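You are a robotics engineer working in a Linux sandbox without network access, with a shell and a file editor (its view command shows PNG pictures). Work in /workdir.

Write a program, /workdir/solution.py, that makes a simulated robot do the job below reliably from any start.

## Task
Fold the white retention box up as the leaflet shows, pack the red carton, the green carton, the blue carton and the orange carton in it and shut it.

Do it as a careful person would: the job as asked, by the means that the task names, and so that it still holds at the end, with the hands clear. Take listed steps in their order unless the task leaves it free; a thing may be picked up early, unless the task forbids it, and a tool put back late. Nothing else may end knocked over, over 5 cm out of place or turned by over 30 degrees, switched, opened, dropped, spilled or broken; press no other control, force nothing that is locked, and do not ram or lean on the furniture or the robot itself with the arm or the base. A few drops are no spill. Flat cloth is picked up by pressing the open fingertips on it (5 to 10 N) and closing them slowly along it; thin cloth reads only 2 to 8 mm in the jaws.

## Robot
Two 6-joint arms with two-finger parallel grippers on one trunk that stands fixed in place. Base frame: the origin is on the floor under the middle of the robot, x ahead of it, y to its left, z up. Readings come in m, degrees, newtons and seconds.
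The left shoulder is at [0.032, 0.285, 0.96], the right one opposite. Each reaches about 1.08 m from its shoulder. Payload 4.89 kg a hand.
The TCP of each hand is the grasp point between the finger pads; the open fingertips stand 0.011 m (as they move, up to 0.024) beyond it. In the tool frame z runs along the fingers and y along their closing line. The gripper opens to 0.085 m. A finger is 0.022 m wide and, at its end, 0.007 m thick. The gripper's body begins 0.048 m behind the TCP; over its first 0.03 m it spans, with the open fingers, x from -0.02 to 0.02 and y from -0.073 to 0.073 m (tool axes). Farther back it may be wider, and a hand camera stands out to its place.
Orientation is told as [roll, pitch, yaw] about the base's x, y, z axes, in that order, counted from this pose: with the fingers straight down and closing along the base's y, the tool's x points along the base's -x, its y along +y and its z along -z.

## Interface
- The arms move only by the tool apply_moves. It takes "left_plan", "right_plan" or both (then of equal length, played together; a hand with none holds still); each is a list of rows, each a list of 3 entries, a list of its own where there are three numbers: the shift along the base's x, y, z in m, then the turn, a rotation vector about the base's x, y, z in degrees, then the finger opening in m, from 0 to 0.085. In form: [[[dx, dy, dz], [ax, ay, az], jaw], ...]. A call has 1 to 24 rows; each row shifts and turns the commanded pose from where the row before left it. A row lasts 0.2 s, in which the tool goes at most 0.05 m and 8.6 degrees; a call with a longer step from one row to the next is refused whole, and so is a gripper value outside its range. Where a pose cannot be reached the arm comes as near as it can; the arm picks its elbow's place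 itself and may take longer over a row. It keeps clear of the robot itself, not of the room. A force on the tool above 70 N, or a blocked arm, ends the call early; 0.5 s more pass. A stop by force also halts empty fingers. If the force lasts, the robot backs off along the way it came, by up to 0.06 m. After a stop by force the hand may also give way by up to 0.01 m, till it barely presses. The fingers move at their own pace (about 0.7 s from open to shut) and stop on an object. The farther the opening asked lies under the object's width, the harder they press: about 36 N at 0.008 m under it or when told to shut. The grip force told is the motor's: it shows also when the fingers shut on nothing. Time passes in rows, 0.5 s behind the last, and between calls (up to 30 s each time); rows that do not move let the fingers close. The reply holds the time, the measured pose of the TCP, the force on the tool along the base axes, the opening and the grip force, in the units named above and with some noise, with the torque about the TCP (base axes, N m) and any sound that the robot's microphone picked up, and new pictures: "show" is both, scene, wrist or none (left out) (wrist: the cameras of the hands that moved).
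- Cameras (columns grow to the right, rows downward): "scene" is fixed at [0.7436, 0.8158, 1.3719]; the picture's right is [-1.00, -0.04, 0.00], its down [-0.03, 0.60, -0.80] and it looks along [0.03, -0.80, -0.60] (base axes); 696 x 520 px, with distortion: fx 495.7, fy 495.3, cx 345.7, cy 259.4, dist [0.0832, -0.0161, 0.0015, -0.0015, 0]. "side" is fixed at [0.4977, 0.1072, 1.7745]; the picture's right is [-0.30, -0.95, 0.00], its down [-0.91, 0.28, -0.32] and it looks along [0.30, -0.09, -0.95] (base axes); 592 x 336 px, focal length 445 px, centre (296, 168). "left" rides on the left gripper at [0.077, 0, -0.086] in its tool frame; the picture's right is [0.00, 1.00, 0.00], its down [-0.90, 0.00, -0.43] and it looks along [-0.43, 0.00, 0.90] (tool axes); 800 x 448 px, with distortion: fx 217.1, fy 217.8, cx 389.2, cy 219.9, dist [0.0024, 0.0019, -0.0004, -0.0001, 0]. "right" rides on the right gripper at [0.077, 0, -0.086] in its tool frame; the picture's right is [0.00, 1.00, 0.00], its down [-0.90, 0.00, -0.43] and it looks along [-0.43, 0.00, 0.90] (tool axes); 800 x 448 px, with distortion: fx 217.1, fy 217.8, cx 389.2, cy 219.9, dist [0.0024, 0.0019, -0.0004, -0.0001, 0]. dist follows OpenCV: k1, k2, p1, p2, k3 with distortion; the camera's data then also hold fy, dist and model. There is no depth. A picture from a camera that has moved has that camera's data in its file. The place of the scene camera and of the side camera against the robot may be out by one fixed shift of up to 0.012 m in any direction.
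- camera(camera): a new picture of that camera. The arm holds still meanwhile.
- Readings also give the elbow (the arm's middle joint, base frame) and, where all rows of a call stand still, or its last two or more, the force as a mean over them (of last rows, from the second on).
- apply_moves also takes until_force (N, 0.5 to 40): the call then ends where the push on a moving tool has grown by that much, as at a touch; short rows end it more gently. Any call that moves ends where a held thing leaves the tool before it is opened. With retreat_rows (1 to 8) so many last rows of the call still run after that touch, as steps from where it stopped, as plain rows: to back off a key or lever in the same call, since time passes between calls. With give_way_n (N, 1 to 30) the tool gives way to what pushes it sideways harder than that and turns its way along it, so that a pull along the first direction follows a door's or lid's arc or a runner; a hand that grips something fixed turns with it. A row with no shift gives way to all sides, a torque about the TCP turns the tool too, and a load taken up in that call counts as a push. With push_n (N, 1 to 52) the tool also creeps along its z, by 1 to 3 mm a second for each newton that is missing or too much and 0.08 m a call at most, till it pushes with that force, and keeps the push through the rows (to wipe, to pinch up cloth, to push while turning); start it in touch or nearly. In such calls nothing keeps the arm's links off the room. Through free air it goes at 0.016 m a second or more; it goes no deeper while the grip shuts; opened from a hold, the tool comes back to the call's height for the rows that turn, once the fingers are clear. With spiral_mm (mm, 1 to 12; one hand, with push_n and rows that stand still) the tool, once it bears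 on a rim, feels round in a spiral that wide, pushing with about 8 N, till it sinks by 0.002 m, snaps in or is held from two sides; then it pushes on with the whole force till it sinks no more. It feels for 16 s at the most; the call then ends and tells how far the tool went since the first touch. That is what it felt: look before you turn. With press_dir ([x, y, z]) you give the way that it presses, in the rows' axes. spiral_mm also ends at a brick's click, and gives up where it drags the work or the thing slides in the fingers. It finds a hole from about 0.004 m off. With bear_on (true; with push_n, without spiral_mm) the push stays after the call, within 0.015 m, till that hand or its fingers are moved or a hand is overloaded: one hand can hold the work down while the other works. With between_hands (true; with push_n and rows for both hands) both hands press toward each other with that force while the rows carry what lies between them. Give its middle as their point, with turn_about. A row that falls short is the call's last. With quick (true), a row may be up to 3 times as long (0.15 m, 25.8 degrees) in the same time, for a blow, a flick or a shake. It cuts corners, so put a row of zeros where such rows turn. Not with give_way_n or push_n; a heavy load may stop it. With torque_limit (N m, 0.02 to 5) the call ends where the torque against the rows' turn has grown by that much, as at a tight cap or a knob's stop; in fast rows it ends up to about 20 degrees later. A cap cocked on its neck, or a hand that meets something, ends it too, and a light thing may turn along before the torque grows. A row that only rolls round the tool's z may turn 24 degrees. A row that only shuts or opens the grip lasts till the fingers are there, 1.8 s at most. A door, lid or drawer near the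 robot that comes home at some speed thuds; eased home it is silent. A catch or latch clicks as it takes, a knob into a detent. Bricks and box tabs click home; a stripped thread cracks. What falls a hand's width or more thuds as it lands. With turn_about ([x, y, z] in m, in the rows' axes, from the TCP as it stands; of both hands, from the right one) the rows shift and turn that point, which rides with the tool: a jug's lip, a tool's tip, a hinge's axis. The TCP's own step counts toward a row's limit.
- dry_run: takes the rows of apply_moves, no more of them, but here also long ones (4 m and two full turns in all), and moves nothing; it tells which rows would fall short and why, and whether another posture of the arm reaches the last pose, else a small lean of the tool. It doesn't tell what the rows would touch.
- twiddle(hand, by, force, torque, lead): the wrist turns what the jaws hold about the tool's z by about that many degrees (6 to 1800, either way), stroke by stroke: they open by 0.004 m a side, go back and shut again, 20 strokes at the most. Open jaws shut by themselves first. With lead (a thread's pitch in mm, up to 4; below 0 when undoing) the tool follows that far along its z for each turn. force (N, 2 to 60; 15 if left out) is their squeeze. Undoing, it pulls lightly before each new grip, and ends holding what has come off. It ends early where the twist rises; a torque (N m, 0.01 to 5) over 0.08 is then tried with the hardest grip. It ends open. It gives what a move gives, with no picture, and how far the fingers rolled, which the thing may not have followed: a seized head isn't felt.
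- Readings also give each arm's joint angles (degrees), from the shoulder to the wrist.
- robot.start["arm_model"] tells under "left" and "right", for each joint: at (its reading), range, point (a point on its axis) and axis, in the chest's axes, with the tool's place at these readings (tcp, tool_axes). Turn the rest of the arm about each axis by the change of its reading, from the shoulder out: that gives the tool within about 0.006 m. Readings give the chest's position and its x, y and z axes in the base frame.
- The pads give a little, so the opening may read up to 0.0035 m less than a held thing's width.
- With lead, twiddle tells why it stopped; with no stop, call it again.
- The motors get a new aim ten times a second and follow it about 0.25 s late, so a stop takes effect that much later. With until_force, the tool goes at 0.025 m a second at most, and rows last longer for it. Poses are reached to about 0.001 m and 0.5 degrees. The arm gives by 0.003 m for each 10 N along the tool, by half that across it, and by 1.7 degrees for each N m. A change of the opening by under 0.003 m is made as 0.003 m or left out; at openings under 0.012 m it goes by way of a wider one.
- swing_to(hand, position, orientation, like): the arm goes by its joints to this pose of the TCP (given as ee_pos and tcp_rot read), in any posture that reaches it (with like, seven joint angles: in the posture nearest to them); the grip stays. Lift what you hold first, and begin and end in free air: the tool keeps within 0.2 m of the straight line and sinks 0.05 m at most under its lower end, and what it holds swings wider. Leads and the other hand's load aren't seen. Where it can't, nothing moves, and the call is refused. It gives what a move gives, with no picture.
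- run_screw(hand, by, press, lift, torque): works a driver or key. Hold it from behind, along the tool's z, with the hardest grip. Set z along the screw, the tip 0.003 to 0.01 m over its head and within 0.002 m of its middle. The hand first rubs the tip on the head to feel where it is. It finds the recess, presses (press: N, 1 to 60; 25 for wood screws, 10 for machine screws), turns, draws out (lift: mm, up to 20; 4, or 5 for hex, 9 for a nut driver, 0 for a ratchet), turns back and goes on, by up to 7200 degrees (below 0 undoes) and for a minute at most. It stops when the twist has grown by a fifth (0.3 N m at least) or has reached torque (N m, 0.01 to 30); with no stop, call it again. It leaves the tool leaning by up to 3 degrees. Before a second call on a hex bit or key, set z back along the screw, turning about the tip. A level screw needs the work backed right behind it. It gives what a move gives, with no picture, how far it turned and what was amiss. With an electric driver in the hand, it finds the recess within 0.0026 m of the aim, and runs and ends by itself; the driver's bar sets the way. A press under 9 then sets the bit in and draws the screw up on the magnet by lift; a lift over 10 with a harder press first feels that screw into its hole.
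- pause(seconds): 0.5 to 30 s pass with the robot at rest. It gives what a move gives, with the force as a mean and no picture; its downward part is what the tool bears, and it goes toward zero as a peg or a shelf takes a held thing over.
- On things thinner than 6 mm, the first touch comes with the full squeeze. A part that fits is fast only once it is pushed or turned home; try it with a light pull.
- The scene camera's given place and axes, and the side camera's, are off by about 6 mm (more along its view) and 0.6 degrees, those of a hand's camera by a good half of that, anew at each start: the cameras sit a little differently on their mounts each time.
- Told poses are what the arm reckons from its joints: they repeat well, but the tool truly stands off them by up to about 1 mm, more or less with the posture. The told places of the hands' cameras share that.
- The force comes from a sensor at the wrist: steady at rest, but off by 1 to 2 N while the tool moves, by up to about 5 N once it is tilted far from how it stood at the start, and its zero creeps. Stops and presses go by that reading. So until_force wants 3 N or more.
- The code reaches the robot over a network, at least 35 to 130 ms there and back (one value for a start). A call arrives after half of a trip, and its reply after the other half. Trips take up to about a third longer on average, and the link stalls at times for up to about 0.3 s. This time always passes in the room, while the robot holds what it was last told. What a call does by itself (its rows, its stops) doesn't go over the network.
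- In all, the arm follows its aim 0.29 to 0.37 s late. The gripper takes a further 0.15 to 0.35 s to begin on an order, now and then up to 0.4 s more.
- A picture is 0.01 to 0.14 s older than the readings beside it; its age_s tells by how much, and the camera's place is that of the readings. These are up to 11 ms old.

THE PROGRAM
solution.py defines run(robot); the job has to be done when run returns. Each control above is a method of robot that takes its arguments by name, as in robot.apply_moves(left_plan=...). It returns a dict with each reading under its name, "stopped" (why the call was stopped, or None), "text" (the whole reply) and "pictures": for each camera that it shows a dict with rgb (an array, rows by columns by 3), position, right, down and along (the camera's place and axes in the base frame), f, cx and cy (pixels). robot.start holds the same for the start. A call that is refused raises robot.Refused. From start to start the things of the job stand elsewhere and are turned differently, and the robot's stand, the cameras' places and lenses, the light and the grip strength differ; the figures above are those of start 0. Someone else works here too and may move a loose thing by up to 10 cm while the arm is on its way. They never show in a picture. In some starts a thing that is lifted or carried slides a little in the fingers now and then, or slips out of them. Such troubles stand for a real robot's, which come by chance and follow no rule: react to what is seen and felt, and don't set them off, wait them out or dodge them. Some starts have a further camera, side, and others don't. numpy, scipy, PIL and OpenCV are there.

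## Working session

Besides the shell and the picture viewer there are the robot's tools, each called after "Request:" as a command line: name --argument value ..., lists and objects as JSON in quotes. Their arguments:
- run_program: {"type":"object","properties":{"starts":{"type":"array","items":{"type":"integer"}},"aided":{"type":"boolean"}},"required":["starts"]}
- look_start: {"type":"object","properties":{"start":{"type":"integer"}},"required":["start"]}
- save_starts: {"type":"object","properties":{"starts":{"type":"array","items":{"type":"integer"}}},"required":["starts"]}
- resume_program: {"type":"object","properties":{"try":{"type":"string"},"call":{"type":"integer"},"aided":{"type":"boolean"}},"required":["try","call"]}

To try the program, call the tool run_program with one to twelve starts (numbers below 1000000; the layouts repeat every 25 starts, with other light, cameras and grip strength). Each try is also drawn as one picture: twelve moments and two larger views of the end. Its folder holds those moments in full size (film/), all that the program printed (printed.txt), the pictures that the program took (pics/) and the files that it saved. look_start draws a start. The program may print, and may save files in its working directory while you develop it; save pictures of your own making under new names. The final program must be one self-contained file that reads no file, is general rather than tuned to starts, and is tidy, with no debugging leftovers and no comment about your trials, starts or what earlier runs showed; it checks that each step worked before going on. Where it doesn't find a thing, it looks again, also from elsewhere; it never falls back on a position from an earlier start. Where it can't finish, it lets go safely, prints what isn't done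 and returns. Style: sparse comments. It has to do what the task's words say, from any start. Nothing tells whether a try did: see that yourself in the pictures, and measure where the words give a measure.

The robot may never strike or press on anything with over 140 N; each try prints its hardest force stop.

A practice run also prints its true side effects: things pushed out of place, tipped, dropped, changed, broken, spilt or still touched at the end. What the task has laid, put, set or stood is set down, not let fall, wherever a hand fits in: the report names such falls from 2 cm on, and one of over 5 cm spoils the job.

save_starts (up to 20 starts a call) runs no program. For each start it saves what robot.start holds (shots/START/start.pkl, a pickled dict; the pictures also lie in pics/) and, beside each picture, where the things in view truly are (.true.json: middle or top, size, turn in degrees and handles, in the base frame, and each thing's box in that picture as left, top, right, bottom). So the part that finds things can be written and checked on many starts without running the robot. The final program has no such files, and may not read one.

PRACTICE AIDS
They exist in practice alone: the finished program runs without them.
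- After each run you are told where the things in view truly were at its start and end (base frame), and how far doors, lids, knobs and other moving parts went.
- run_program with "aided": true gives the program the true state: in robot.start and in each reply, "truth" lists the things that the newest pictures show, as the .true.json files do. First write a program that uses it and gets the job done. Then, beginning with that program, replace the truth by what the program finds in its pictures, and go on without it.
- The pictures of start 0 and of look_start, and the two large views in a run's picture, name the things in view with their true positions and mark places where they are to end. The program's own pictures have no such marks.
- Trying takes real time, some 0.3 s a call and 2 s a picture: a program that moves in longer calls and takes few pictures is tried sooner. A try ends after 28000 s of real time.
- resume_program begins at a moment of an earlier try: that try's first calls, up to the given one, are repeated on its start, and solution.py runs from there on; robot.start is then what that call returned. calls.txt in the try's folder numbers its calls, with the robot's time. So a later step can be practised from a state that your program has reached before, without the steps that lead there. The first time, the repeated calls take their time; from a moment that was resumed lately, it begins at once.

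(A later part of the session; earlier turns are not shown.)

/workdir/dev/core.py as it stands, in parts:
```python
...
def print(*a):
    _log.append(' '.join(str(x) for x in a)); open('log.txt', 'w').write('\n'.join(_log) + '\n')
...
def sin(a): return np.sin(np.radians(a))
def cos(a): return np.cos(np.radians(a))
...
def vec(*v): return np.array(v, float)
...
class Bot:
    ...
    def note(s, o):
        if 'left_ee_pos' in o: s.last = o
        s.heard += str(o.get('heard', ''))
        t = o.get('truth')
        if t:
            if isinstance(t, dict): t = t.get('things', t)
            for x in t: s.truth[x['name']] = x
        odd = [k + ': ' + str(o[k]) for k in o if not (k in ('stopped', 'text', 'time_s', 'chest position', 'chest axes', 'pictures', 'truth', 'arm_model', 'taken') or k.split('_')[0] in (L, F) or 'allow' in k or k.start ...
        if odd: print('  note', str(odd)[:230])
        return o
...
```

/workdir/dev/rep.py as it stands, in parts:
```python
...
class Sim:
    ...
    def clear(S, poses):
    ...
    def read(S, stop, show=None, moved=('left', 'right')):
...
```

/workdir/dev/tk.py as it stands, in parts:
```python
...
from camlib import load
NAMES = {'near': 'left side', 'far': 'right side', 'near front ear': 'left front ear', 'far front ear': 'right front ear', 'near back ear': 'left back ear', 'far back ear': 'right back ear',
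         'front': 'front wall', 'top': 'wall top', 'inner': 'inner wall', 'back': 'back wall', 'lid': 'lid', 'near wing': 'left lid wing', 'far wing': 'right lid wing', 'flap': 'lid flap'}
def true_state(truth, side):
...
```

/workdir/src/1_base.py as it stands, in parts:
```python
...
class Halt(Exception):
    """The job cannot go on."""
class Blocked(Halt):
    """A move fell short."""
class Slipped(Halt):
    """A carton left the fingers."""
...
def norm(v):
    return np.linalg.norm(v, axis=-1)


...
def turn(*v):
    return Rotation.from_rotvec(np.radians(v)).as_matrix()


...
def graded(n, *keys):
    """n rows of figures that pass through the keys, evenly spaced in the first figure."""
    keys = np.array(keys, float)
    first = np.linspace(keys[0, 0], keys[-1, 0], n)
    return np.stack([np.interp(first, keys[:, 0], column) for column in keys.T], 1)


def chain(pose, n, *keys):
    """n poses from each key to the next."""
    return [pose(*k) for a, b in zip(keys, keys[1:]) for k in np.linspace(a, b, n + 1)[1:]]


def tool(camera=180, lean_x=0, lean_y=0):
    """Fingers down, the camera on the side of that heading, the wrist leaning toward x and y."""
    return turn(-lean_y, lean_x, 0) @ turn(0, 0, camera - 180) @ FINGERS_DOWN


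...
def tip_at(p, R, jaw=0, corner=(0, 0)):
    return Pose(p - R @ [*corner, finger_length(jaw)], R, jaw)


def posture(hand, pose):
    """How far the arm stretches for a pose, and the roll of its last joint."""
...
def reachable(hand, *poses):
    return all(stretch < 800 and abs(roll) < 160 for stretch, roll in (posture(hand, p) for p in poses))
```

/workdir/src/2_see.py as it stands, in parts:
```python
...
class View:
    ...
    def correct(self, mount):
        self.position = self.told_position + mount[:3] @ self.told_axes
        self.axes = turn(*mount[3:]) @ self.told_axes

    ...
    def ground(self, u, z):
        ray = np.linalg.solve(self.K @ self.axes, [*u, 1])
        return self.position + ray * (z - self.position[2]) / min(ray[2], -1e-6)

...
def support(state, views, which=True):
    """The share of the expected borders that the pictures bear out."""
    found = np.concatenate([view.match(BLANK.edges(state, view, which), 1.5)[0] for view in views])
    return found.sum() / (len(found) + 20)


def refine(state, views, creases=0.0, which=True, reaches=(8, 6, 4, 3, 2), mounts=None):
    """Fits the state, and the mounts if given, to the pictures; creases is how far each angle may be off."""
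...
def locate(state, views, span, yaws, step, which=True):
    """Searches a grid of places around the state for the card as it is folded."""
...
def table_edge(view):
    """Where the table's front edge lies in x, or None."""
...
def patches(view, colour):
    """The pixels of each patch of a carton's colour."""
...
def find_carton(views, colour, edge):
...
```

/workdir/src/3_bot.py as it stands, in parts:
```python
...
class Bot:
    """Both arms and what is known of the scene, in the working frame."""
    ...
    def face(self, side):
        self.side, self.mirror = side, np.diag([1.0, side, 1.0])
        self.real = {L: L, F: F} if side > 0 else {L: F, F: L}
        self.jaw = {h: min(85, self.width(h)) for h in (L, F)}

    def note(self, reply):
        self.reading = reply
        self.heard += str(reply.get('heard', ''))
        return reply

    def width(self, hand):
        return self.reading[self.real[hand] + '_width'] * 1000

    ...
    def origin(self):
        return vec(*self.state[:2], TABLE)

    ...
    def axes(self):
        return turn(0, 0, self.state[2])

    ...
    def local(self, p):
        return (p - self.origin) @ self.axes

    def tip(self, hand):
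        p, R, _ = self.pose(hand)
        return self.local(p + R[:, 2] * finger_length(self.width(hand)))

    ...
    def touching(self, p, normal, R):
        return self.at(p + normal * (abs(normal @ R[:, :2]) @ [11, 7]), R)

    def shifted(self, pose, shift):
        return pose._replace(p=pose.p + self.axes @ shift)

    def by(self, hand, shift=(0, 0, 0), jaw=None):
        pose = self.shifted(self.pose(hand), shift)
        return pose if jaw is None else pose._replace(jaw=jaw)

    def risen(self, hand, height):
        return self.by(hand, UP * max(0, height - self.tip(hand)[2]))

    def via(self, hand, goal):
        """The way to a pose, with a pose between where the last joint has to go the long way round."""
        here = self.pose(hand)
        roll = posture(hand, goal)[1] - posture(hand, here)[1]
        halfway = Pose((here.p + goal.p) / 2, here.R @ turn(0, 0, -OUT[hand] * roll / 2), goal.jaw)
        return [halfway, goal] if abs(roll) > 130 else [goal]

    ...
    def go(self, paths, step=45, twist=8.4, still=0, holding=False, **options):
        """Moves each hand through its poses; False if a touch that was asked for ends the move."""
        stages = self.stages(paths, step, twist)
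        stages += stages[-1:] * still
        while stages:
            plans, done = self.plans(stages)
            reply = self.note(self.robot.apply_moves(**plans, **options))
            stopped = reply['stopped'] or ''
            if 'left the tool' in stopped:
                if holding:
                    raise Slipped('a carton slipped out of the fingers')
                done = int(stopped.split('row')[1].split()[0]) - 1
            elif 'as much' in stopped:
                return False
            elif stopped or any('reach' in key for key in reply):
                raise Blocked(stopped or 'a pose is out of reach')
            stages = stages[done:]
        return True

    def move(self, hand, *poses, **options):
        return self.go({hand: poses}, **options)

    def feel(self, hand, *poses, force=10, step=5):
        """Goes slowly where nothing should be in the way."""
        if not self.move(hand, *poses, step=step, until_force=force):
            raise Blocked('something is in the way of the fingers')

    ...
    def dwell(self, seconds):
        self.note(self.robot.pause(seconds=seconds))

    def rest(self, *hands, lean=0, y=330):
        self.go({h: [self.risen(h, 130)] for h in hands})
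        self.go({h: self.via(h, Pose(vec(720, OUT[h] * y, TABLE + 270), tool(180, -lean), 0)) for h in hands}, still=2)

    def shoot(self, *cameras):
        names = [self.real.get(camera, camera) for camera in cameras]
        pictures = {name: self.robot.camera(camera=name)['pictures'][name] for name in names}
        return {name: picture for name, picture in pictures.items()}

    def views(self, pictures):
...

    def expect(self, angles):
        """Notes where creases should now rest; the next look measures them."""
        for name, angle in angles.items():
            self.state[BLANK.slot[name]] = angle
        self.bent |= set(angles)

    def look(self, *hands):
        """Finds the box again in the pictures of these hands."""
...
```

```bash
cd /workdir/src; cat > 4_fold.py <<'E'
# Looking round

def survey(b):
    """Finds the table's edge and the flat blank, and mirrors the scene if the lid lies to the right."""
    for y in (330, 220, 440):
        b.rest(L, F, y=y)
        pictures = b.shoot(L, F)
        views = b.views(pictures)
        edges = [table_edge(view) for view in views]
        if None in edges or np.ptp(edges) > 15:
            continue
        b.edge = np.mean(edges)
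        b.state[:3] = b.edge + 200, 0, 0
        b.state = locate(b.state, views, (150, 300), range(0, 360, 4), 10)
        if support(b.state, views) > 0.4:
            if cos(b.state[2]) < 0:
                b.face(-1)
                b.state[1:3] = -b.state[1], 180 - b.state[2]
            b.state[2] = (b.state[2] + 180) % 360 - 180
            return b.views(pictures)
    raise Halt('the blank was not found')


def viewpoint(b, hand):
    spot = vec(0, -110, 130) if hand == F else vec(0, 160, 235 if b.angle('back') > 8 else 130)
    poses = [b.at(spot, tool(180, -lean, 8 * OUT[hand])) for lean in range(0, 41, 8)]
    return next((pose for pose in poses if reachable(hand, pose)), poses[-1])


def inspect(b, *hands):
    """Looks at the box from above."""
    goals = {h: viewpoint(b, h) for h in hands}
    b.go({h: [b.risen(h, b.local(goal.p)[2] - 30)] for h, goal in goals.items()})
    b.go({h: b.via(h, goal) for h, goal in goals.items()}, still=2)
    return b.look(*hands)


def overview(b):
    try:
        return inspect(b, L, F)
    except Blocked:
        b.rest(L, F, y=250)
        b.look(L, F)
        return inspect(b, L, F)


def calibrate(b, survey_views):
    """Fits the hand cameras' mounts to several views of the flat blank."""
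    views = overview(b)
    for camera, lean, x, y, z in ((90, 25, 0, 130, 110), (130, 0, 40, 140, 150)):
        b.go({h: [b.at(vec(x, 30 + out * y, z), tool(out * camera, 0, out * lean))] for h, out in OUT.items()}, still=2)
        views += b.views(b.shoot(L, F))
    b.state = refine(b.state, views, 0.5, reaches=(8, 6, 4, 3, 2, 2, 1.5), mounts=b.mounts)
    if support(b.state, views) < 0.7:
        raise Halt('the blank does not match its outline')
    for view in survey_views:
        view.correct(b.mounts[view.name])
    b.edge = np.mean([table_edge(view) or b.edge for view in survey_views])
    overview(b)


# Placing the box with its near side over the table's edge, where a finger gets under it

def work_place(b):
    return vec(max(b.edge + 53, 618), -20, 0)


def slide(b, hands, slack=0):
    """Takes the hands along as if they were fixed to the box on its way to the work place."""
    grips = {h: (b.local(b.pose(h).p), b.axes.T @ b.pose(h).R) for h in hands}
    paths = {h: [] for h in hands}
    for place in np.linspace(b.state[:3], work_place(b) - [slack, 0, 0], 7)[1:]:
        b.state[:3] = place
        for h, (p, R) in grips.items():
            paths[h].append(Pose(b.origin + b.axes @ p, b.axes @ R, b.jaw[h]))
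    b.go(paths, step=14, twist=3, still=1)


def notches(b):
    """For each hand, the fingertips' pose in one of two opposite notches of the flat blank."""
    def notch(hand, sx, lean, out, z):
        p, way = ((100.3, -140.7), (11, -11)) if hand == F else ((120.5, 140.7), (19, 8))
        x, y = p + out * vec(*way)
        return b.at(vec(sx * x - 11, y, z), tool(180, -lean * (sx > 0)), corner=(11, 0))

    for lean in range(0, 37, 6):
        pairs = [{h: partial(notch, h, sx * OUT[h], lean) for h in (F, L)} for sx in SIDE]
        pairs = [pair for pair in pairs if all(reachable(h, pose(1, 0), pose(1, 130)) for h, pose in pair.items())]
        if pairs:
            return min(pairs, key=lambda pair: max(pose(1, 0).p[0] for pose in pair.values()))
    raise Halt('the blank is out of reach')


def slide_flat(b):
    b.go({h: b.via(h, pose(1, 130)) for h, pose in notches(b).items()}, still=2)
    b.look(L, F)
    pair = notches(b)
    b.go({h: [pose(1, 60), pose(1, 6)] for h, pose in pair.items()})
    depth = {}
    for h, pose in pair.items():
        b.move(h, pose(1, -3.5), step=1.2, until_force=4)
        depth[h] = b.pose(h).p[2] - pose(1, 0).p[2]
        if depth[h] > 0.7:
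            raise Blocked('a finger came down on the blank')
    b.go({h: [pose(0, depth[h])] for h, pose in pair.items()}, step=8)
    slide(b, pair, slack=4)
    b.go({h: [pose(0.4, 0), pose(0.6, 60)] for h, pose in pair.items()})


def slide_by_wall(b):
    def pose(z, jaw):
        return b.at(vec(91.4, -15, z), tool(-90), jaw)

    b.move(F, *b.via(F, pose(110, 40)), pose(62, 40), still=2)
    b.feel(F, pose(30, 40))
    b.move(F, pose(30, 2), still=2)
    slide(b, [F])
    b.move(F, b.by(F, jaw=30), still=2)
    b.move(F, pose(100, 30))


def withdraw(b):
    """Frees both hands after a move that went wrong."""
    b.go({h: [b.by(h, jaw=b.width(h) + 18 if 1 < b.jaw[h] < 60 else None)] for h in (L, F)}, still=2)
    b.go({h: [b.by(h, -60 * b.axes.T @ b.pose(h).R[:, 2])] for h in (L, F)}, step=15)


def attempt(b, act, *arguments):
    """Does one step, frees the hands if it goes wrong, and looks at the outcome."""
    try:
        act(b, *arguments)
    except Blocked:
        withdraw(b)
    return overview(b)


def place(b, margin):
    for _ in range(6):
        if (abs(b.state[:3] - work_place(b)) < [margin, 2.5 * margin, margin / 2]).all():
            return
        attempt(b, slide_by_wall if b.angle('far') > 60 else slide_flat)
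    raise Halt("the box did not come to the table's edge")


# Folding

def fold(b, act, least, margin=15):
    """Repeats a step on the creases that rest under their least angle."""
    for tries in range(3):
        short = [name for name in least if b.angle(name) < least[name]]
        if not short:
            return
        place(b, margin)
        attempt(b, act, short, tries)
    for name in least:
        if b.angle(name) < least[name] - 5:
            raise Halt(f'the {name} panel does not stay folded')


def hold(b, hand, x, y, R, force=35):
    """Pins the card to the table; the other hand then looks where it has settled."""
    b.move(hand, *b.via(hand, b.at(vec(x, y, 100), R)), b.at(vec(x, y, 68), R))
    b.feel(hand, b.at(vec(x, y, 14), R))
    b.press(hand, force, bear_on=True)
    b.look(F if hand == L else L)


def unhold(b, hand):
    b.move(hand, b.by(hand, 20 * UP), b.by(hand, vec(0, 30 * OUT[hand], 90)))


def crack_far_side(b, _, tries):
    """Pins the far side and tilts the rest of the blank, so that this side stands off the table afterwards."""
    R, top = tool(180, -40, -8), 42 + 4 * tries

    def pose(a, out=0):
        return b.at(vec(91.4 - 235.8 * cos(a) - out, -25, 235.8 * sin(a)) + 20 * R[:, 2], R, corner=(-11, 0))

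    hold(b, L, 112, 10, tool(90, 0, 10), force=25)
    b.expect({'far': 15})
    b.move(F, b.at(vec(-120, -130, 110), tool(180, 0, -10)), b.shifted(pose(0, 27), 70 * UP), pose(-1, 27), pose(-1))
    b.move(F, *map(pose, np.linspace(0, top, 8)), still=2)
    b.dwell(1.5)
    b.move(F, *map(pose, np.linspace(top, 16, 4)[1:]))
    b.move(L, b.by(L, 40 * UP))
    b.move(F, pose(8), pose(-1), pose(-1, 35), b.shifted(pose(0, 35), 80 * UP))


def raise_side(b, sx, top):
    def beside(r, z, lean):
        return b.at(vec(sx * (91.4 + r), -25, z), tool(180, sx * lean, -8), corner=(sx * 11, 0))

    def against(a, lean, depth):
        slope = max(a, 90 - lean)
        return beside(53 * cos(a) + 1.5 * sin(a) - depth * cos(slope),
                      1.5 + 53 * sin(a) - 1.5 * cos(a) - depth * sin(slope), lean)

    side = SIDE[sx]
    if b.angle(side) > 60:
        first = [(b.angle(side) - 12, 12, 12)]
    else:
        first = [(-8, 40, 14), (60, 25, 12)] if sx < 0 else [(20, 8, 15), (55, 8, 12)]
    path = [against(*k) for k in graded(22, *first, (110, 12, 12), (140, 5, 12), (top, 5, 12))]
    passing = b.at(vec(sx * 120, -130, 110), tool(180, 0, -10))
    b.expect({side: 90, f'{side} front ear': -35, f'{side} back ear': -35})
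    b.move(F, passing, b.shifted(path[0], vec(sx * 25, 0, 85)), b.shifted(path[0], vec(sx * 20, 0, 0)))
    b.move(F, *path, still=2)
    b.dwell(3)
    b.move(F, against(130, 8, 12), against(110, 10, 12), against(80, 10, 12), beside(40, 90, 5), passing)


def raise_sides(b, short, tries):
    hold(b, L, 0, 30, tool(90, 0, 30))
    for sx, side in SIDE.items():
        if side in short:
            raise_side(b, sx, 160 + 2 * tries)
    unhold(b, L)


def fork(b, hand, pose, start, top, rest, seconds):
    """Turns a panel that lies between the almost shut fingers past its angle, and brings it back."""
    b.move(hand, pose(start, 6), still=2)
    b.move(hand, *[pose(a, 6, lead=6) for a in np.linspace(start, top, 2 + int(top - start) // 8)[1:]], still=2)
    b.dwell(seconds)
    b.move(hand, *[pose(a, 6, lead=lead) for a, lead in graded(9, (top, 6), (rest, 0))[1:]], pose(rest, 25), still=2)


def fold_ear(b, hand, sx, top):
    sy = OUT[hand]
    name = f'{SIDE[sx]} {END[sy]} ear'
    start = b.angle(name)

    def pose(a, jaw, z=33, lead=0):
        return b.at(vec(sx * (91.4 - 45 * sin(a)), sy * (73.2 + 45 * cos(a)), z),
                    tool(90 * sy + sx * sy * (a + lead) + 180 * (sx < 0)), jaw)

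    b.expect({name: 88, SIDE[sx]: 87})
    b.move(hand, *b.via(hand, pose(start, 45, 90)), pose(start, 45), still=2)
    fork(b, hand, pose, start, top, 90, 3)
    b.move(hand, pose(90, 25, 90))


def fold_ears(b, short, tries):
    hand, helper = (F, L) if 'front' in short[0] else (L, F)
    if helper == L:
        hold(b, L, 0, 30, tool(90, 0, 30))
    else:
        hold(b, F, -20, -15, tool(-90, -8, -27))
    for name in short:
        fold_ear(b, hand, -1 if 'near' in name else 1, 154 + 2 * tries)
    unhold(b, helper)


def lift(b, hand, r, x, top):
    """Raises the front or the back wall with a finger that reaches under it from beyond the table's edge."""
    sy, R = OUT[hand], tool(180, -55)
    x = min(x, b.local(vec(b.edge, b.origin[1] + sy * (76.5 + r), 0))[0] - 19)

    def pose(a, out=0):
        p = vec(x - out, sy * (76.5 + r * cos(a) + 1.5 * sin(a)), 1.5 + r * sin(a) - 1.5 * cos(a))
        return b.at(p + 18 * R[:, 2], R, corner=(-11, -7 * sy))

    b.move(hand, b.at(vec(-150, sy * (50 + r), b.tip(hand)[2]), tool(180, -30, 10 * sy)),
           b.shifted(pose(0, 32), 60 * UP), pose(-2, 32), pose(-2))
    b.move(hand, *map(pose, np.linspace(0, top, 14)), still=2)
    b.dwell(2)
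    b.move(hand, *map(pose, np.linspace(top, 0.4 * top, 5)[1:]), pose(0.4 * top, 36))


def sweep(b):
    """Rolls the wall top and the inner wall over the upright front wall, and lets them spring back."""
    def pose(wall, top, inner, r, lean, gap=0):
        angles = np.cumsum([wall, top, inner])
        normal = vec(0, -sin(angles[2]), -cos(angles[2]))
        p = vec(-30, -76.5 - cos(angles) @ [53.1, 6.8, r], 1.5 + sin(angles) @ [53.1, 6.8, r])
        return b.touching(p + normal * (1.5 + gap), normal, tool(180, 0, -lean))

    b.expect({'front': 52, 'top': 44})
    b.assume({'inner': 31})
    b.move(F, b.at(vec(-60, -215, 130), tool(180, -10, -25)), b.at(vec(-70, -215, 70), tool(180, -20, -35)),
           pose(40, 0, 0, 39, 56, 12), pose(44, 0, 0, 39, 56))
    b.move(F, *chain(pose, 6, (44, 0, 0, 39, 56), (90, 0, 0, 32, 42)), still=1)
    b.move(F, *chain(pose, 8, (90, 0, 0, 32, 42), (90, 50, 8, 11, 26)), still=1)
    b.move(F, *chain(pose, 6, (90, 50, 8, 11, 26), (90, 97, 12, 13, 5)), still=1)
    b.dwell(1.5)
    b.move(F, *chain(pose, 4, (90, 97, 12, 13, 5), (90, 97, 14, 26, 5), (90, 97, 42, 38, 5)), still=1)
    b.dwell(1.5)
    b.move(F, *chain(pose, 7, (90, 97, 42, 38, 5), (53, 56, 20, 34, 30)), pose(53, 56, 20, 34, 30, 15))


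def tuck(b):
    """One finger keeps the front wall upright while the other closes the inner wall down against it."""
    def pose(y, z, lean, gap, jaw=None):
        straddle = b.at(vec(-30, y, z), tool(180, 0, -lean), gap, (0, -gap / 2))
        return straddle if jaw is None else straddle._replace(jaw=jaw)

    b.move(F, b.at(vec(-30, -115, 125), tool(180, 0, -35), 85), still=3)
    b.look(F)
    if b.angle('top') + b.angle('inner') < 50:
        raise Blocked('the inner wall is not bent enough')
    b.expect({'front': 88, 'top': 75})
    b.move(F, pose(-140, 70, 35, 85), pose(-118, 36, 35, 85))
    b.move(F, pose(-78, 40, 35, 85), step=8, still=1)
    for z, lean, gap in ((36, 35, 62.3), (31.2, 29.5, 60.3), (27.6, 24, 56.2), (24.8, 18.5, 50.5), (22.6, 13.3, 43.5),
                         (20.8, 8.8, 35.6), (20, 4.6, 27.3), (17, 0, 21)):
        b.move(F, pose(-78, z, lean, gap), step=10, still=1)
    b.move(F, *[pose(-78, z, 0, gap, jaw) for z, gap, jaw in graded(8, (17.5, 20, 12), (23, 10, 0))], still=1)
    b.move(F, pose(-78, 17, 0, 10, 0), step=2, still=1)
    pinched = b.width(F)
    b.move(F, b.by(F, jaw=max(30, pinched + 15)), still=2)
    b.move(F, b.by(F, 70 * UP))
    if not 6 < pinched < 14:
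        raise Blocked('the inner wall did not go down')


def seat(b):
    """Presses on the wall top until both tabs are in their slots."""
    for x in (-10, 20, -30):
        b.move(F, b.at(vec(x, -73, 85), tool()), still=3)
        b.move(F, b.at(vec(x, -73, 62), tool()))
        b.press(F, 40, still=4)
        height = b.tip(F)[2]
        b.move(F, b.by(F, 40 * UP))
        if b.heard.count('click') >= 2:
            break
    else:
        if height > 55.5:
            raise Blocked('the tabs did not click home')
    b.assume({'front': 90, 'top': 94, 'inner': 86, 'near': 90, 'far': 90, 'near front ear': 90, 'far front ear': 90})


def fold_front(b, *_):
    hold(b, L, 28, 18, tool(90, 5, 25))
    if b.angle('front') < 38:
        b.expect({'front': 48})
        lift(b, F, 88, -86, 88)
        inspect(b, F)
        if b.angle('front') < 38:
            raise Blocked('the front wall did not rise')
    if b.angle('front') < 80:
        sweep(b)
    tuck(b)
    seat(b)
    b.expect({'front': 90})
    unhold(b, L)


def hold_for_lid(b):
    hold(b, F, 10, -10, tool(-90, 0, -18))


def raise_back(b, *_):
    """Swings the back wall upright; it springs back to about a third of that."""
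    hold_for_lid(b)
    b.expect({'back': 37, 'lid': 8})
    if b.angle('flap') < 20:
        lift(b, L, 215, -78, 92)
    else:
        lift(b, L, 170, -88.5, 92)
    b.move(L, b.by(L, vec(-30, 15, 70)))
    unhold(b, F)


class Lid:
    """The lid's frame: x as in the box, u along it from its hinge, n out of its inner face."""

    def __init__(self, b, back, lid):
        self.b, self.axes = b, turn(back + lid - 90, 0, 0)
        self.hinge = vec(0, 76.5 + 53.2 * cos(back), 1.5 + 53.2 * sin(back))

    def point(self, x, u, n):
        return self.hinge + self.axes @ vec(x, -n, u)

    def at(self, x, u, n, R, jaw=0):
        return self.b.at(self.point(x, u, n), self.axes @ R, jaw)


def fork_wing(b, lid, sx):
    def pose(a, jaw, u=106, lead=0):
        return lid.at(sx * (87 + 33 * cos(a)), u, 33 * sin(a), tool(180 - sx * (a + lead), 0, -12 * sin(a)), jaw)

    start = b.angle(f'{SIDE[sx]} wing')
    b.expect({f'{SIDE[sx]} wing': 59})
    b.move(L, lid.at(0, 240, 20, tool()), pose(start, 70, 215), still=2)
    b.move(L, pose(start, 70))
    fork(b, L, pose, start, 105, 60, 1.5)
    b.move(L, pose(60, 25, 215))


def fork_flap(b, lid, top):
    def pose(a, jaw, out=0, lead=0):
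        r = 24 + out * cos(30)
        return lid.at(-25 - out * sin(30), 143 + r * cos(a), r * sin(a), turn(a + lead, 0, 0) @ tool(180, -30), jaw)

    start = b.angle('flap')
    b.expect({'flap': 58})
    b.move(L, lid.at(0, 240, 20, tool()), pose(start, 60, 45), still=2)
    b.move(L, pose(start, 60))
    fork(b, L, pose, start, top, 60, 1.5)
    b.move(L, pose(60, 25, 45))


def fork_lid_parts(b, short, tries):
    hold_for_lid(b)
    lid = Lid(b, b.angle('back'), b.angle('lid'))
    b.expect({name: b.angle(name) for name in ('back', 'lid')})
    for sx, side in SIDE.items():
        if f'{side} wing' in short:
            fork_wing(b, lid, sx)
    if 'flap' in short:
        fork_flap(b, lid, 105 + 4 * tries)
    unhold(b, F)


def press_wing(b, sx, top):
    """Leans a wing inward, lays the lid on the table by it and presses it almost flat."""
    back, lid = b.angle('back'), b.angle('lid')

    def pose(raised, x, n, lean):
        return b.at(Lid(b, raised * back, raised * lid).point(sx * x, 85, n), tool(180, sx * lean), corner=(sx * 11, 0))

    def on_wing(a):
        return pose(0, 87 + 33.7 * cos(a) + 1.5 * sin(a), 33.7 * sin(a) - 1.5 * cos(a), 5)

    b.expect({f'{SIDE[sx]} wing': 87, 'back': 25, 'lid': 5})
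    b.move(L, pose(1, 130, 100, 8), pose(1, 130, 20, 8))
    b.move(L, pose(1, 108, 20, 8), pose(1, 80, 30, 8), step=8, still=1)
    b.move(L, *[pose(raised, 80, 30, 8) for raised in np.linspace(1, 0, 7)[1:]], still=1)
    b.move(L, *map(on_wing, np.linspace(112, top, 7)), still=2)
    b.dwell(3)
    b.move(L, *map(on_wing, np.linspace(top, 110, 5)[1:]),
           pose(0.4, 82, 30, 8), pose(0.4, 115, 30, 8), pose(0.4, 115, 110, 8))


def press_wings(b, short, tries):
    hold_for_lid(b)
    for name in short:
        if b.bent:
            inspect(b, L)
        press_wing(b, -1 if 'near' in name else 1, 157 + 2 * tries)
    unhold(b, F)


E
cat > 5_pack.py <<'E'
# Cartons

def search(b, colours):
    """Finds cartons on the table, from as many viewpoints as it takes."""
    best = {}
    for lean, y in ((28, 300), (0, 330), (18, 480), (18, 160)):
        b.rest(L, F, lean=lean, y=y)
        views = b.views(b.shoot(L, F))
        for colour in colours:
            carton = find_carton(views, colour, b.edge)
            if carton and (colour not in best or carton.misfit < best[colour].misfit):
                best[colour] = carton
        if len(best) == len(colours) and all(carton.misfit < 2.5 for carton in best.values()):
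            break
    b.cartons.update(best)
    for colour in colours:
        if colour not in best:
            raise Halt(f'the {colour} carton was not found')


def spot(b, hand, colour):
    """Looks at a carton from close above; whether it is clearly seen where it was expected."""
    before, carton = b.cartons[colour], find_carton(b.views(b.shoot(hand)), colour, b.edge)
    if carton is None:
        search(b, [colour])
        return False
    b.cartons[colour] = carton
    return carton.misfit < 3 and norm(carton.p - before.p) < 25


class Grasp:
    def __init__(self, carton, hand, quarter, lean, skew):
        camera = carton.yaw + 90 * quarter + skew
        along, across = vec(cos(camera), sin(camera), 0), vec(-sin(camera), cos(camera), 0)
        self.hand, self.width, self.R = hand, carton.size[1 - quarter % 2], tool(camera, *lean * along[:2])
        self.opening = min(85, self.width + 20 + abs(skew))
        self.height = max(carton.size[2] - 14, 4 + 11 * abs(sin(lean)))
        self.tip = vec(*carton.p[:2], TABLE + self.height) - 7 * sin(lean) * along
        self.feet = np.array([self.tip + a * along + k * (self.opening / 2 + 8) * across
                              for a, k in product((-11, 0, 11, 25 * sin(lean)), (-1, 1))])
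        self.awkward = abs(lean) + 30 * (quarter % 2) + 2 * abs(skew)

    def at(self, up=0, jaw=None, shift=0):
        return tip_at(self.tip + up * UP + shift, self.R, self.width)._replace(jaw=jaw or self.width - 10)


def choose_grasp(b, colour):
    carton, options = b.cartons[colour], []
    for hand, quarter, lean, skew in product((L, F), range(4), (0, 12, -12, 24, -24, 34, -34, 44, -44, -54), (0, -20, 20)):
        grasp = Grasp(carton, hand, quarter, lean, skew)
        if reachable(hand, grasp.at(), grasp.at(80)):
            room = min([other.distance(grasp.feet) for name, other in b.cartons.items() if name != colour] + [8])
            roll = abs(posture(hand, grasp.at())[1])
            options.append((grasp.awkward - 12 * room + roll / 30 + 80 * (OUT[hand] * carton.p[1] < 0), grasp))
    if not options:
        raise Halt(f'the {colour} carton is out of reach')
    return min(options, key=lambda option: option[0])[1]


def pick(b, colour):
    for _ in range(6):
        grasp = choose_grasp(b, colour)
        hand = grasp.hand
        if b.tip(hand)[2] > 120 and norm(b.pose(hand).p - grasp.tip) > 200:
            b.rest(L, F)
        b.move(hand, *b.via(hand, grasp.at(80, 85)), still=2)
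        if not spot(b, hand, colour):
            continue
        grasp = choose_grasp(b, colour)
        if grasp.hand != hand:
            continue
        b.move(hand, *b.via(hand, grasp.at(28, grasp.opening)), still=2)
        if b.move(hand, grasp.at(0, grasp.opening), step=5, until_force=8):
            b.move(hand, grasp.at(), still=2)
            if abs(b.width(hand) - grasp.width) < 5:
                return grasp
            b.move(hand, b.by(hand, jaw=grasp.opening), still=2)
        b.move(hand, b.by(hand, 80 * UP))
    raise Halt(f'the {colour} carton could not be gripped')


def carry(b, grasp, way, goal, opening):
    """Takes the gripped carton low along the way and sets it down."""
    hand = grasp.hand
    b.move(hand, grasp.at(28), step=20, holding=True)
    b.move(hand, *b.via(hand, way[0]), *way[1:], step=30, holding=True, still=1)
    b.move(hand, b.shifted(goal, 22 * UP), step=20, holding=True)
    b.move(hand, b.shifted(goal, -3 * UP), step=4, holding=True, until_force=4)
    b.move(hand, b.by(hand, 0.7 * UP, opening), still=2)
    b.move(hand, b.by(hand, 90 * UP), still=1)


def let_go(b):
    """Sets down whatever is gripped and lifts the hands."""
    for hand in (L, F):
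        if b.jaw[hand] > 10 and b.width(hand) > b.jaw[hand] + 4:
            b.move(hand, b.by(hand, (6 - b.tip(hand)[2]) * UP), step=4, until_force=4)
    withdraw(b)


def in_the_way(b, p, margin):
    """Whether the flat blank passes near this point on its way to the work place."""
    for x, y, yaw in np.linspace(b.state[:3], work_place(b), 12):
        q = (p - [x, y, 0]) @ turn(0, 0, yaw)
        if norm(np.maximum(abs(q[:2] - [0, 64]) - [145, 254], 0)) < margin:
            return True
    return False


def park(b, colour, grasp):
    """Sets a gripped carton down where it is out of the way and easy to reach."""
    hand, carton = grasp.hand, b.cartons[colour]
    spots = [vec(b.edge + x, OUT[hand] * y, carton.p[2]) for x, y in product((90, 180, 270), (400, 470, 540))]
    spots = [p for p in spots if not in_the_way(b, p, 80)
             and all(norm(other.p - p) > 100 for name, other in b.cartons.items() if name != colour)
             and reachable(hand, tip_at(p, tool()), grasp.at(30, shift=p - carton.p))]
    if not spots:
        raise Halt(f'there is no free place for the {colour} carton')
    goal = min(spots, key=lambda p: norm(p - carton.p))
    b.cartons[colour] = carton._replace(p=goal)
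    carry(b, grasp, [grasp.at(28, shift=goal - carton.p)], grasp.at(shift=goal - carton.p), grasp.opening)
    spot(b, hand, colour)


def clear_way(b):
    for _ in range(10):
        colours = [colour for colour, carton in b.cartons.items() if in_the_way(b, carton.p, 65)]
        if not colours:
            return b.rest(L, F)
        colour = max(colours, key=lambda c: abs(b.cartons[c].p[1]))
        try:
            park(b, colour, pick(b, colour))
        except (Blocked, Slipped):
            let_go(b)
            search(b, [colour])
    raise Halt("a carton stays in the blank's way")


def put_in(b, colour, slots):
    grasp = pick(b, colour)
    for _ in range(2):
        if grasp.awkward:
            park(b, colour, grasp)
            grasp = pick(b, colour)
    x, y = slots[colour] = max((slot for slot in product((38, -38), (28, -26)) if slot not in slots.values()),
                               key=lambda slot: OUT[grasp.hand] * slot[1])

    def pose(x, y, up, lean=0):
        return b.at(vec(x, y, grasp.height + up), tool(180, 0, lean), grasp.width)._replace(jaw=grasp.at().jaw)

    if grasp.hand == L:
        way = [pose(200, max(b.tip(L)[1], 240), 28), pose(200, 240, 28), pose(150, 130, 35), pose(145, 40, 68)]
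    else:
        way = [pose(40, -150, 28), pose(40, -125, 68)]
    lean = 5 if y < 0 else -3
    carry(b, grasp, way + [pose(x, y, 68, lean)], pose(x, y, 3, lean), grasp.width + 5)


def in_box(b, views, colour):
    return any((abs(b.local(view.ground(pixels.mean(0), TABLE + 24))[:2]) < [88, 70]).all()
               for view in views for pixels in patches(view, colour))


def pack(b, colour, slots):
    for _ in range(4):
        try:
            put_in(b, colour, slots)
        except (Blocked, Slipped):
            let_go(b)
        b.rest(L, F)
        if in_box(b, overview(b), colour):
            del b.cartons[colour]
            return
        slots.pop(colour, None)
        search(b, [colour])
    raise Halt(f'the {colour} carton did not get into the box')


# Shutting

def shut(b, *_):
    """L raises the back wall and lowers the lid; F holds the box at first and then guides the flap in."""
    def behind(back, angle, u, x, lean_x, lean_y, gap=0):
        lid = Lid(b, back, angle)
        return b.touching(lid.point(x, u, -1.5 - gap), lid.axes[:, 1], tool(90, lean_x, lean_y))

    def lower(start, end, u_start, u_end):
        stages = graded(2 + (end - start) // 4, (start, u_start), (end, u_end))[1:]
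        b.move(L, *[behind(90, a, u, 0, 0, max(80 - a, 12)) for a, u in stages], still=1)

    def at_flap(distance, height):
        return b.at(vec(0, 76.5 - distance, 54.6 + height), tool(-90, 0, -10), corner=(-11, 0))

    back, angle, ledge, press = b.angle('back'), b.angle('lid'), tool(-90, 0, -45), tool(-90, 0, -20)
    b.go({F: b.via(F, b.at(vec(-15, -90, 120), ledge)),
          L: [b.at(vec(-170, 260, 235), tool(135, -40)), b.at(vec(-170, 220, 120), tool(90, -60))]})
    b.move(F, b.at(vec(-15, -73, 64), ledge, corner=(11, 0)))
    b.press(F, 35, bear_on=True)
    b.expect({'back': 88, 'lid': 88})
    b.move(L, behind(back, angle, 110, -140, -55, 0, 10), behind(back, angle, 110, -74, -55, 0, 28))
    b.move(L, *chain(behind, 8, (back, angle, 110, -74, -55, 0, 15), (90, 0, 100, -74, -50, 10, 0)), still=1)
    b.move(L, *chain(behind, 5, (90, 0, 100, -74, -50, 10), (90, 10, 80, -68, -30, 35), (90, 28, 56, 0, 0, 48)), still=1)
    lower(28, 42, 56, 56)
    lower(42, 53, 56, 56)
    b.move(F, b.by(F, 18 * UP), step=6)
    b.move(F, b.by(F, vec(0, -50, 5)), still=1)
    lower(53, 68, 56, 48)
    b.move(F, at_flap(195, 18), at_flap(172, 14))
    b.move(F, at_flap(162, 10), at_flap(150, 6), at_flap(138, 5), step=3, still=1)
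    lower(68, 79, 48, 48)
    b.move(F, at_flap(160, 8), step=8)
    lower(79, 89, 48, 48)
    b.move(F, b.at(vec(0, -90, 105), press), b.at(vec(0, -52, 90), press))
    b.move(L, b.by(L, vec(0, 30, 60)))
    b.move(F, b.at(vec(0, -52, 59.5), press), step=3, still=2)
    b.dwell(2)
    b.move(F, b.by(F, 60 * UP), step=5)
    b.assume({'flap': 90, 'near wing': 90, 'far wing': 90})


def push_in(b):
    """Pushes the shut box clear of the table's edge."""
    R, distance = tool(180, -25), b.edge + 110 - b.origin[0]
    b.rest(L)
    b.move(F, b.at(vec(-125, 0, 100), R), b.at(vec(-108, 0, 22), R, corner=(-11, 0)))
    b.move(F, b.at(vec(distance - 93, 0, 22), R, corner=(-11, 0)), step=8, still=1)
    b.move(F, b.by(F, vec(-25, 0, 0)), b.by(F, vec(-30, 0, 110)))
    b.state[:2] += distance * b.axes[:2, 0]


def prepare(b):
    views = survey(b)
    search(b, list(HUES))
    clear_way(b)
    place(b, 8)
    calibrate(b, views)


def finish(b):
    attempt(b, push_in)
    b.rest(L, F)


def job(b):
    slots = {}
    return [
        ("bring the blank to the table's edge", prepare),
        ('crease the far side', partial(fold, act=crack_far_side, least={'far': 9}, margin=9)),
        ('fold the sides up', partial(fold, act=raise_sides, least={'near': 87, 'far': 87}, margin=25)),
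        ('fold the front ears in', partial(fold, act=fold_ears, least={'near front ear': 84, 'far front ear': 84}, margin=25)),
        ('fold the back ears in', partial(fold, act=fold_ears, least={'far back ear': 86, 'near back ear': 86}, margin=25)),
        ('fold and lock the front wall', partial(fold, act=fold_front, least={'front': 84, 'inner': 80}, margin=5)),
        ('fold the back wall up', partial(fold, act=raise_back, least={'back': 25}, margin=7)),
        ('fold the wings and the flap', partial(fold, act=fork_lid_parts, least={'near wing': 45, 'far wing': 45, 'flap': 50})),
        ('set the wings upright', partial(fold, act=press_wings, least={'near wing': 84, 'far wing': 84})),
        ('raise the back wall again', partial(fold, act=raise_back, least={'back': 30}, margin=9)),
        *[(f'pack the {colour} carton', partial(pack, colour=colour, slots=slots)) for colour in HUES],
        ('shut the lid', partial(fold, act=shut, least={'back': 84, 'lid': 84})),
        ("push the box away from the table's edge", finish),
    ]


def run(robot):
    b = Bot(robot)
    steps = job(b)
    try:
        while steps:
            steps[0][1](b)
            steps.pop(0)
    except (Halt, robot.Refused) as trouble:
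        print(f'Stopped: {trouble}. Not done: {"; ".join(name for name, _ in steps)}.')
        try:
            let_go(b)
            b.rest(L, F)
        except (Halt, robot.Refused):
            print('The hands could not be moved clear.')
E
python - <<'E'
s = open('3_bot.py').read()
s = s.replace('''    def expect(self, angles):
        """Notes where creases should now rest; the next look measures them."""
        for name, angle in angles.items():
            self.state[BLANK.slot[name]] = angle
        self.bent |= set(angles)
''', '''    def assume(self, angles):
        for name, angle in angles.items():
            self.state[BLANK.slot[name]] = angle
        self.bent -= set(angles)

    def expect(self, angles):
        """Notes where creases should now rest; the next look measures them."""
        self.assume(angles)
        self.bent |= set(angles)
''')
s = s.replace('''        pictures = {name: self.robot.camera(camera=name)['pictures'][name] for name in names}
        return {name: picture for name, picture in pictures.items()}
''', '''        return {name: self.note(self.robot.camera(camera=name))['pictures'][name] for name in names}
''').replace("if 'left_ee_pos' in", "if 'left_ee_pos' in")
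s = s.replace('''        self.reading = reply
''', '''        self.reading = {**self.reading, **reply}
''')
s = s.replace('''            if 'left the tool' in stopped:
                if holding:
                    raise Slipped('a carton slipped out of the fingers')
''', '''            if holding and any(self.width(h) < self.jaw[h] + 4 for h in paths):
                raise Slipped('a carton slipped out of the fingers')
            if 'left the tool' in stopped:
''')
open('3_bot.py', 'w').write(s)
E
sed -n 150,160p ../dev/rep.py | cut -c1-330
```

```text
        if not bear_on:
            for h in plans: S.bear[h] = None
        o = S.read(stop, show, plans); o.update(extra); S.run(.15); return o
    def pause(S, seconds): S.run(seconds); return S.read(None)
    def camera(S, camera): o = S.read(None); o['pictures'] = {camera: S.picture(camera)} if S.pics else {camera: None}; return o
    def picture(S, c):
        if c in S.H:
            p, R = S.pose(c); o = dict(position=p + R @ [.077, 0, -.086], right=R[:, 1], down=R @ [-.9023, 0, -.4311], along=R @ [-.4311, 0, .9023], f=217.1, cx=389.2, cy=219.9); size = (800, 448)
        else: o = look([.7436, .8158, 1.3719], [.77, 0, .75], 495., (696, 520)) if c == 'scene' else look([.5, .1, 1.77], [.8, 0, .74], 445., (592, 336)); size = (696, 520) if c == 'scene' else (592, 336)
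        o['rgb'] = S.render(o, size, skip=(c + ' cam', c + ' stalk')); o['age_s'] = .03; return o
    def read(S, stop, show=None, moved=('left', 'right')):
```

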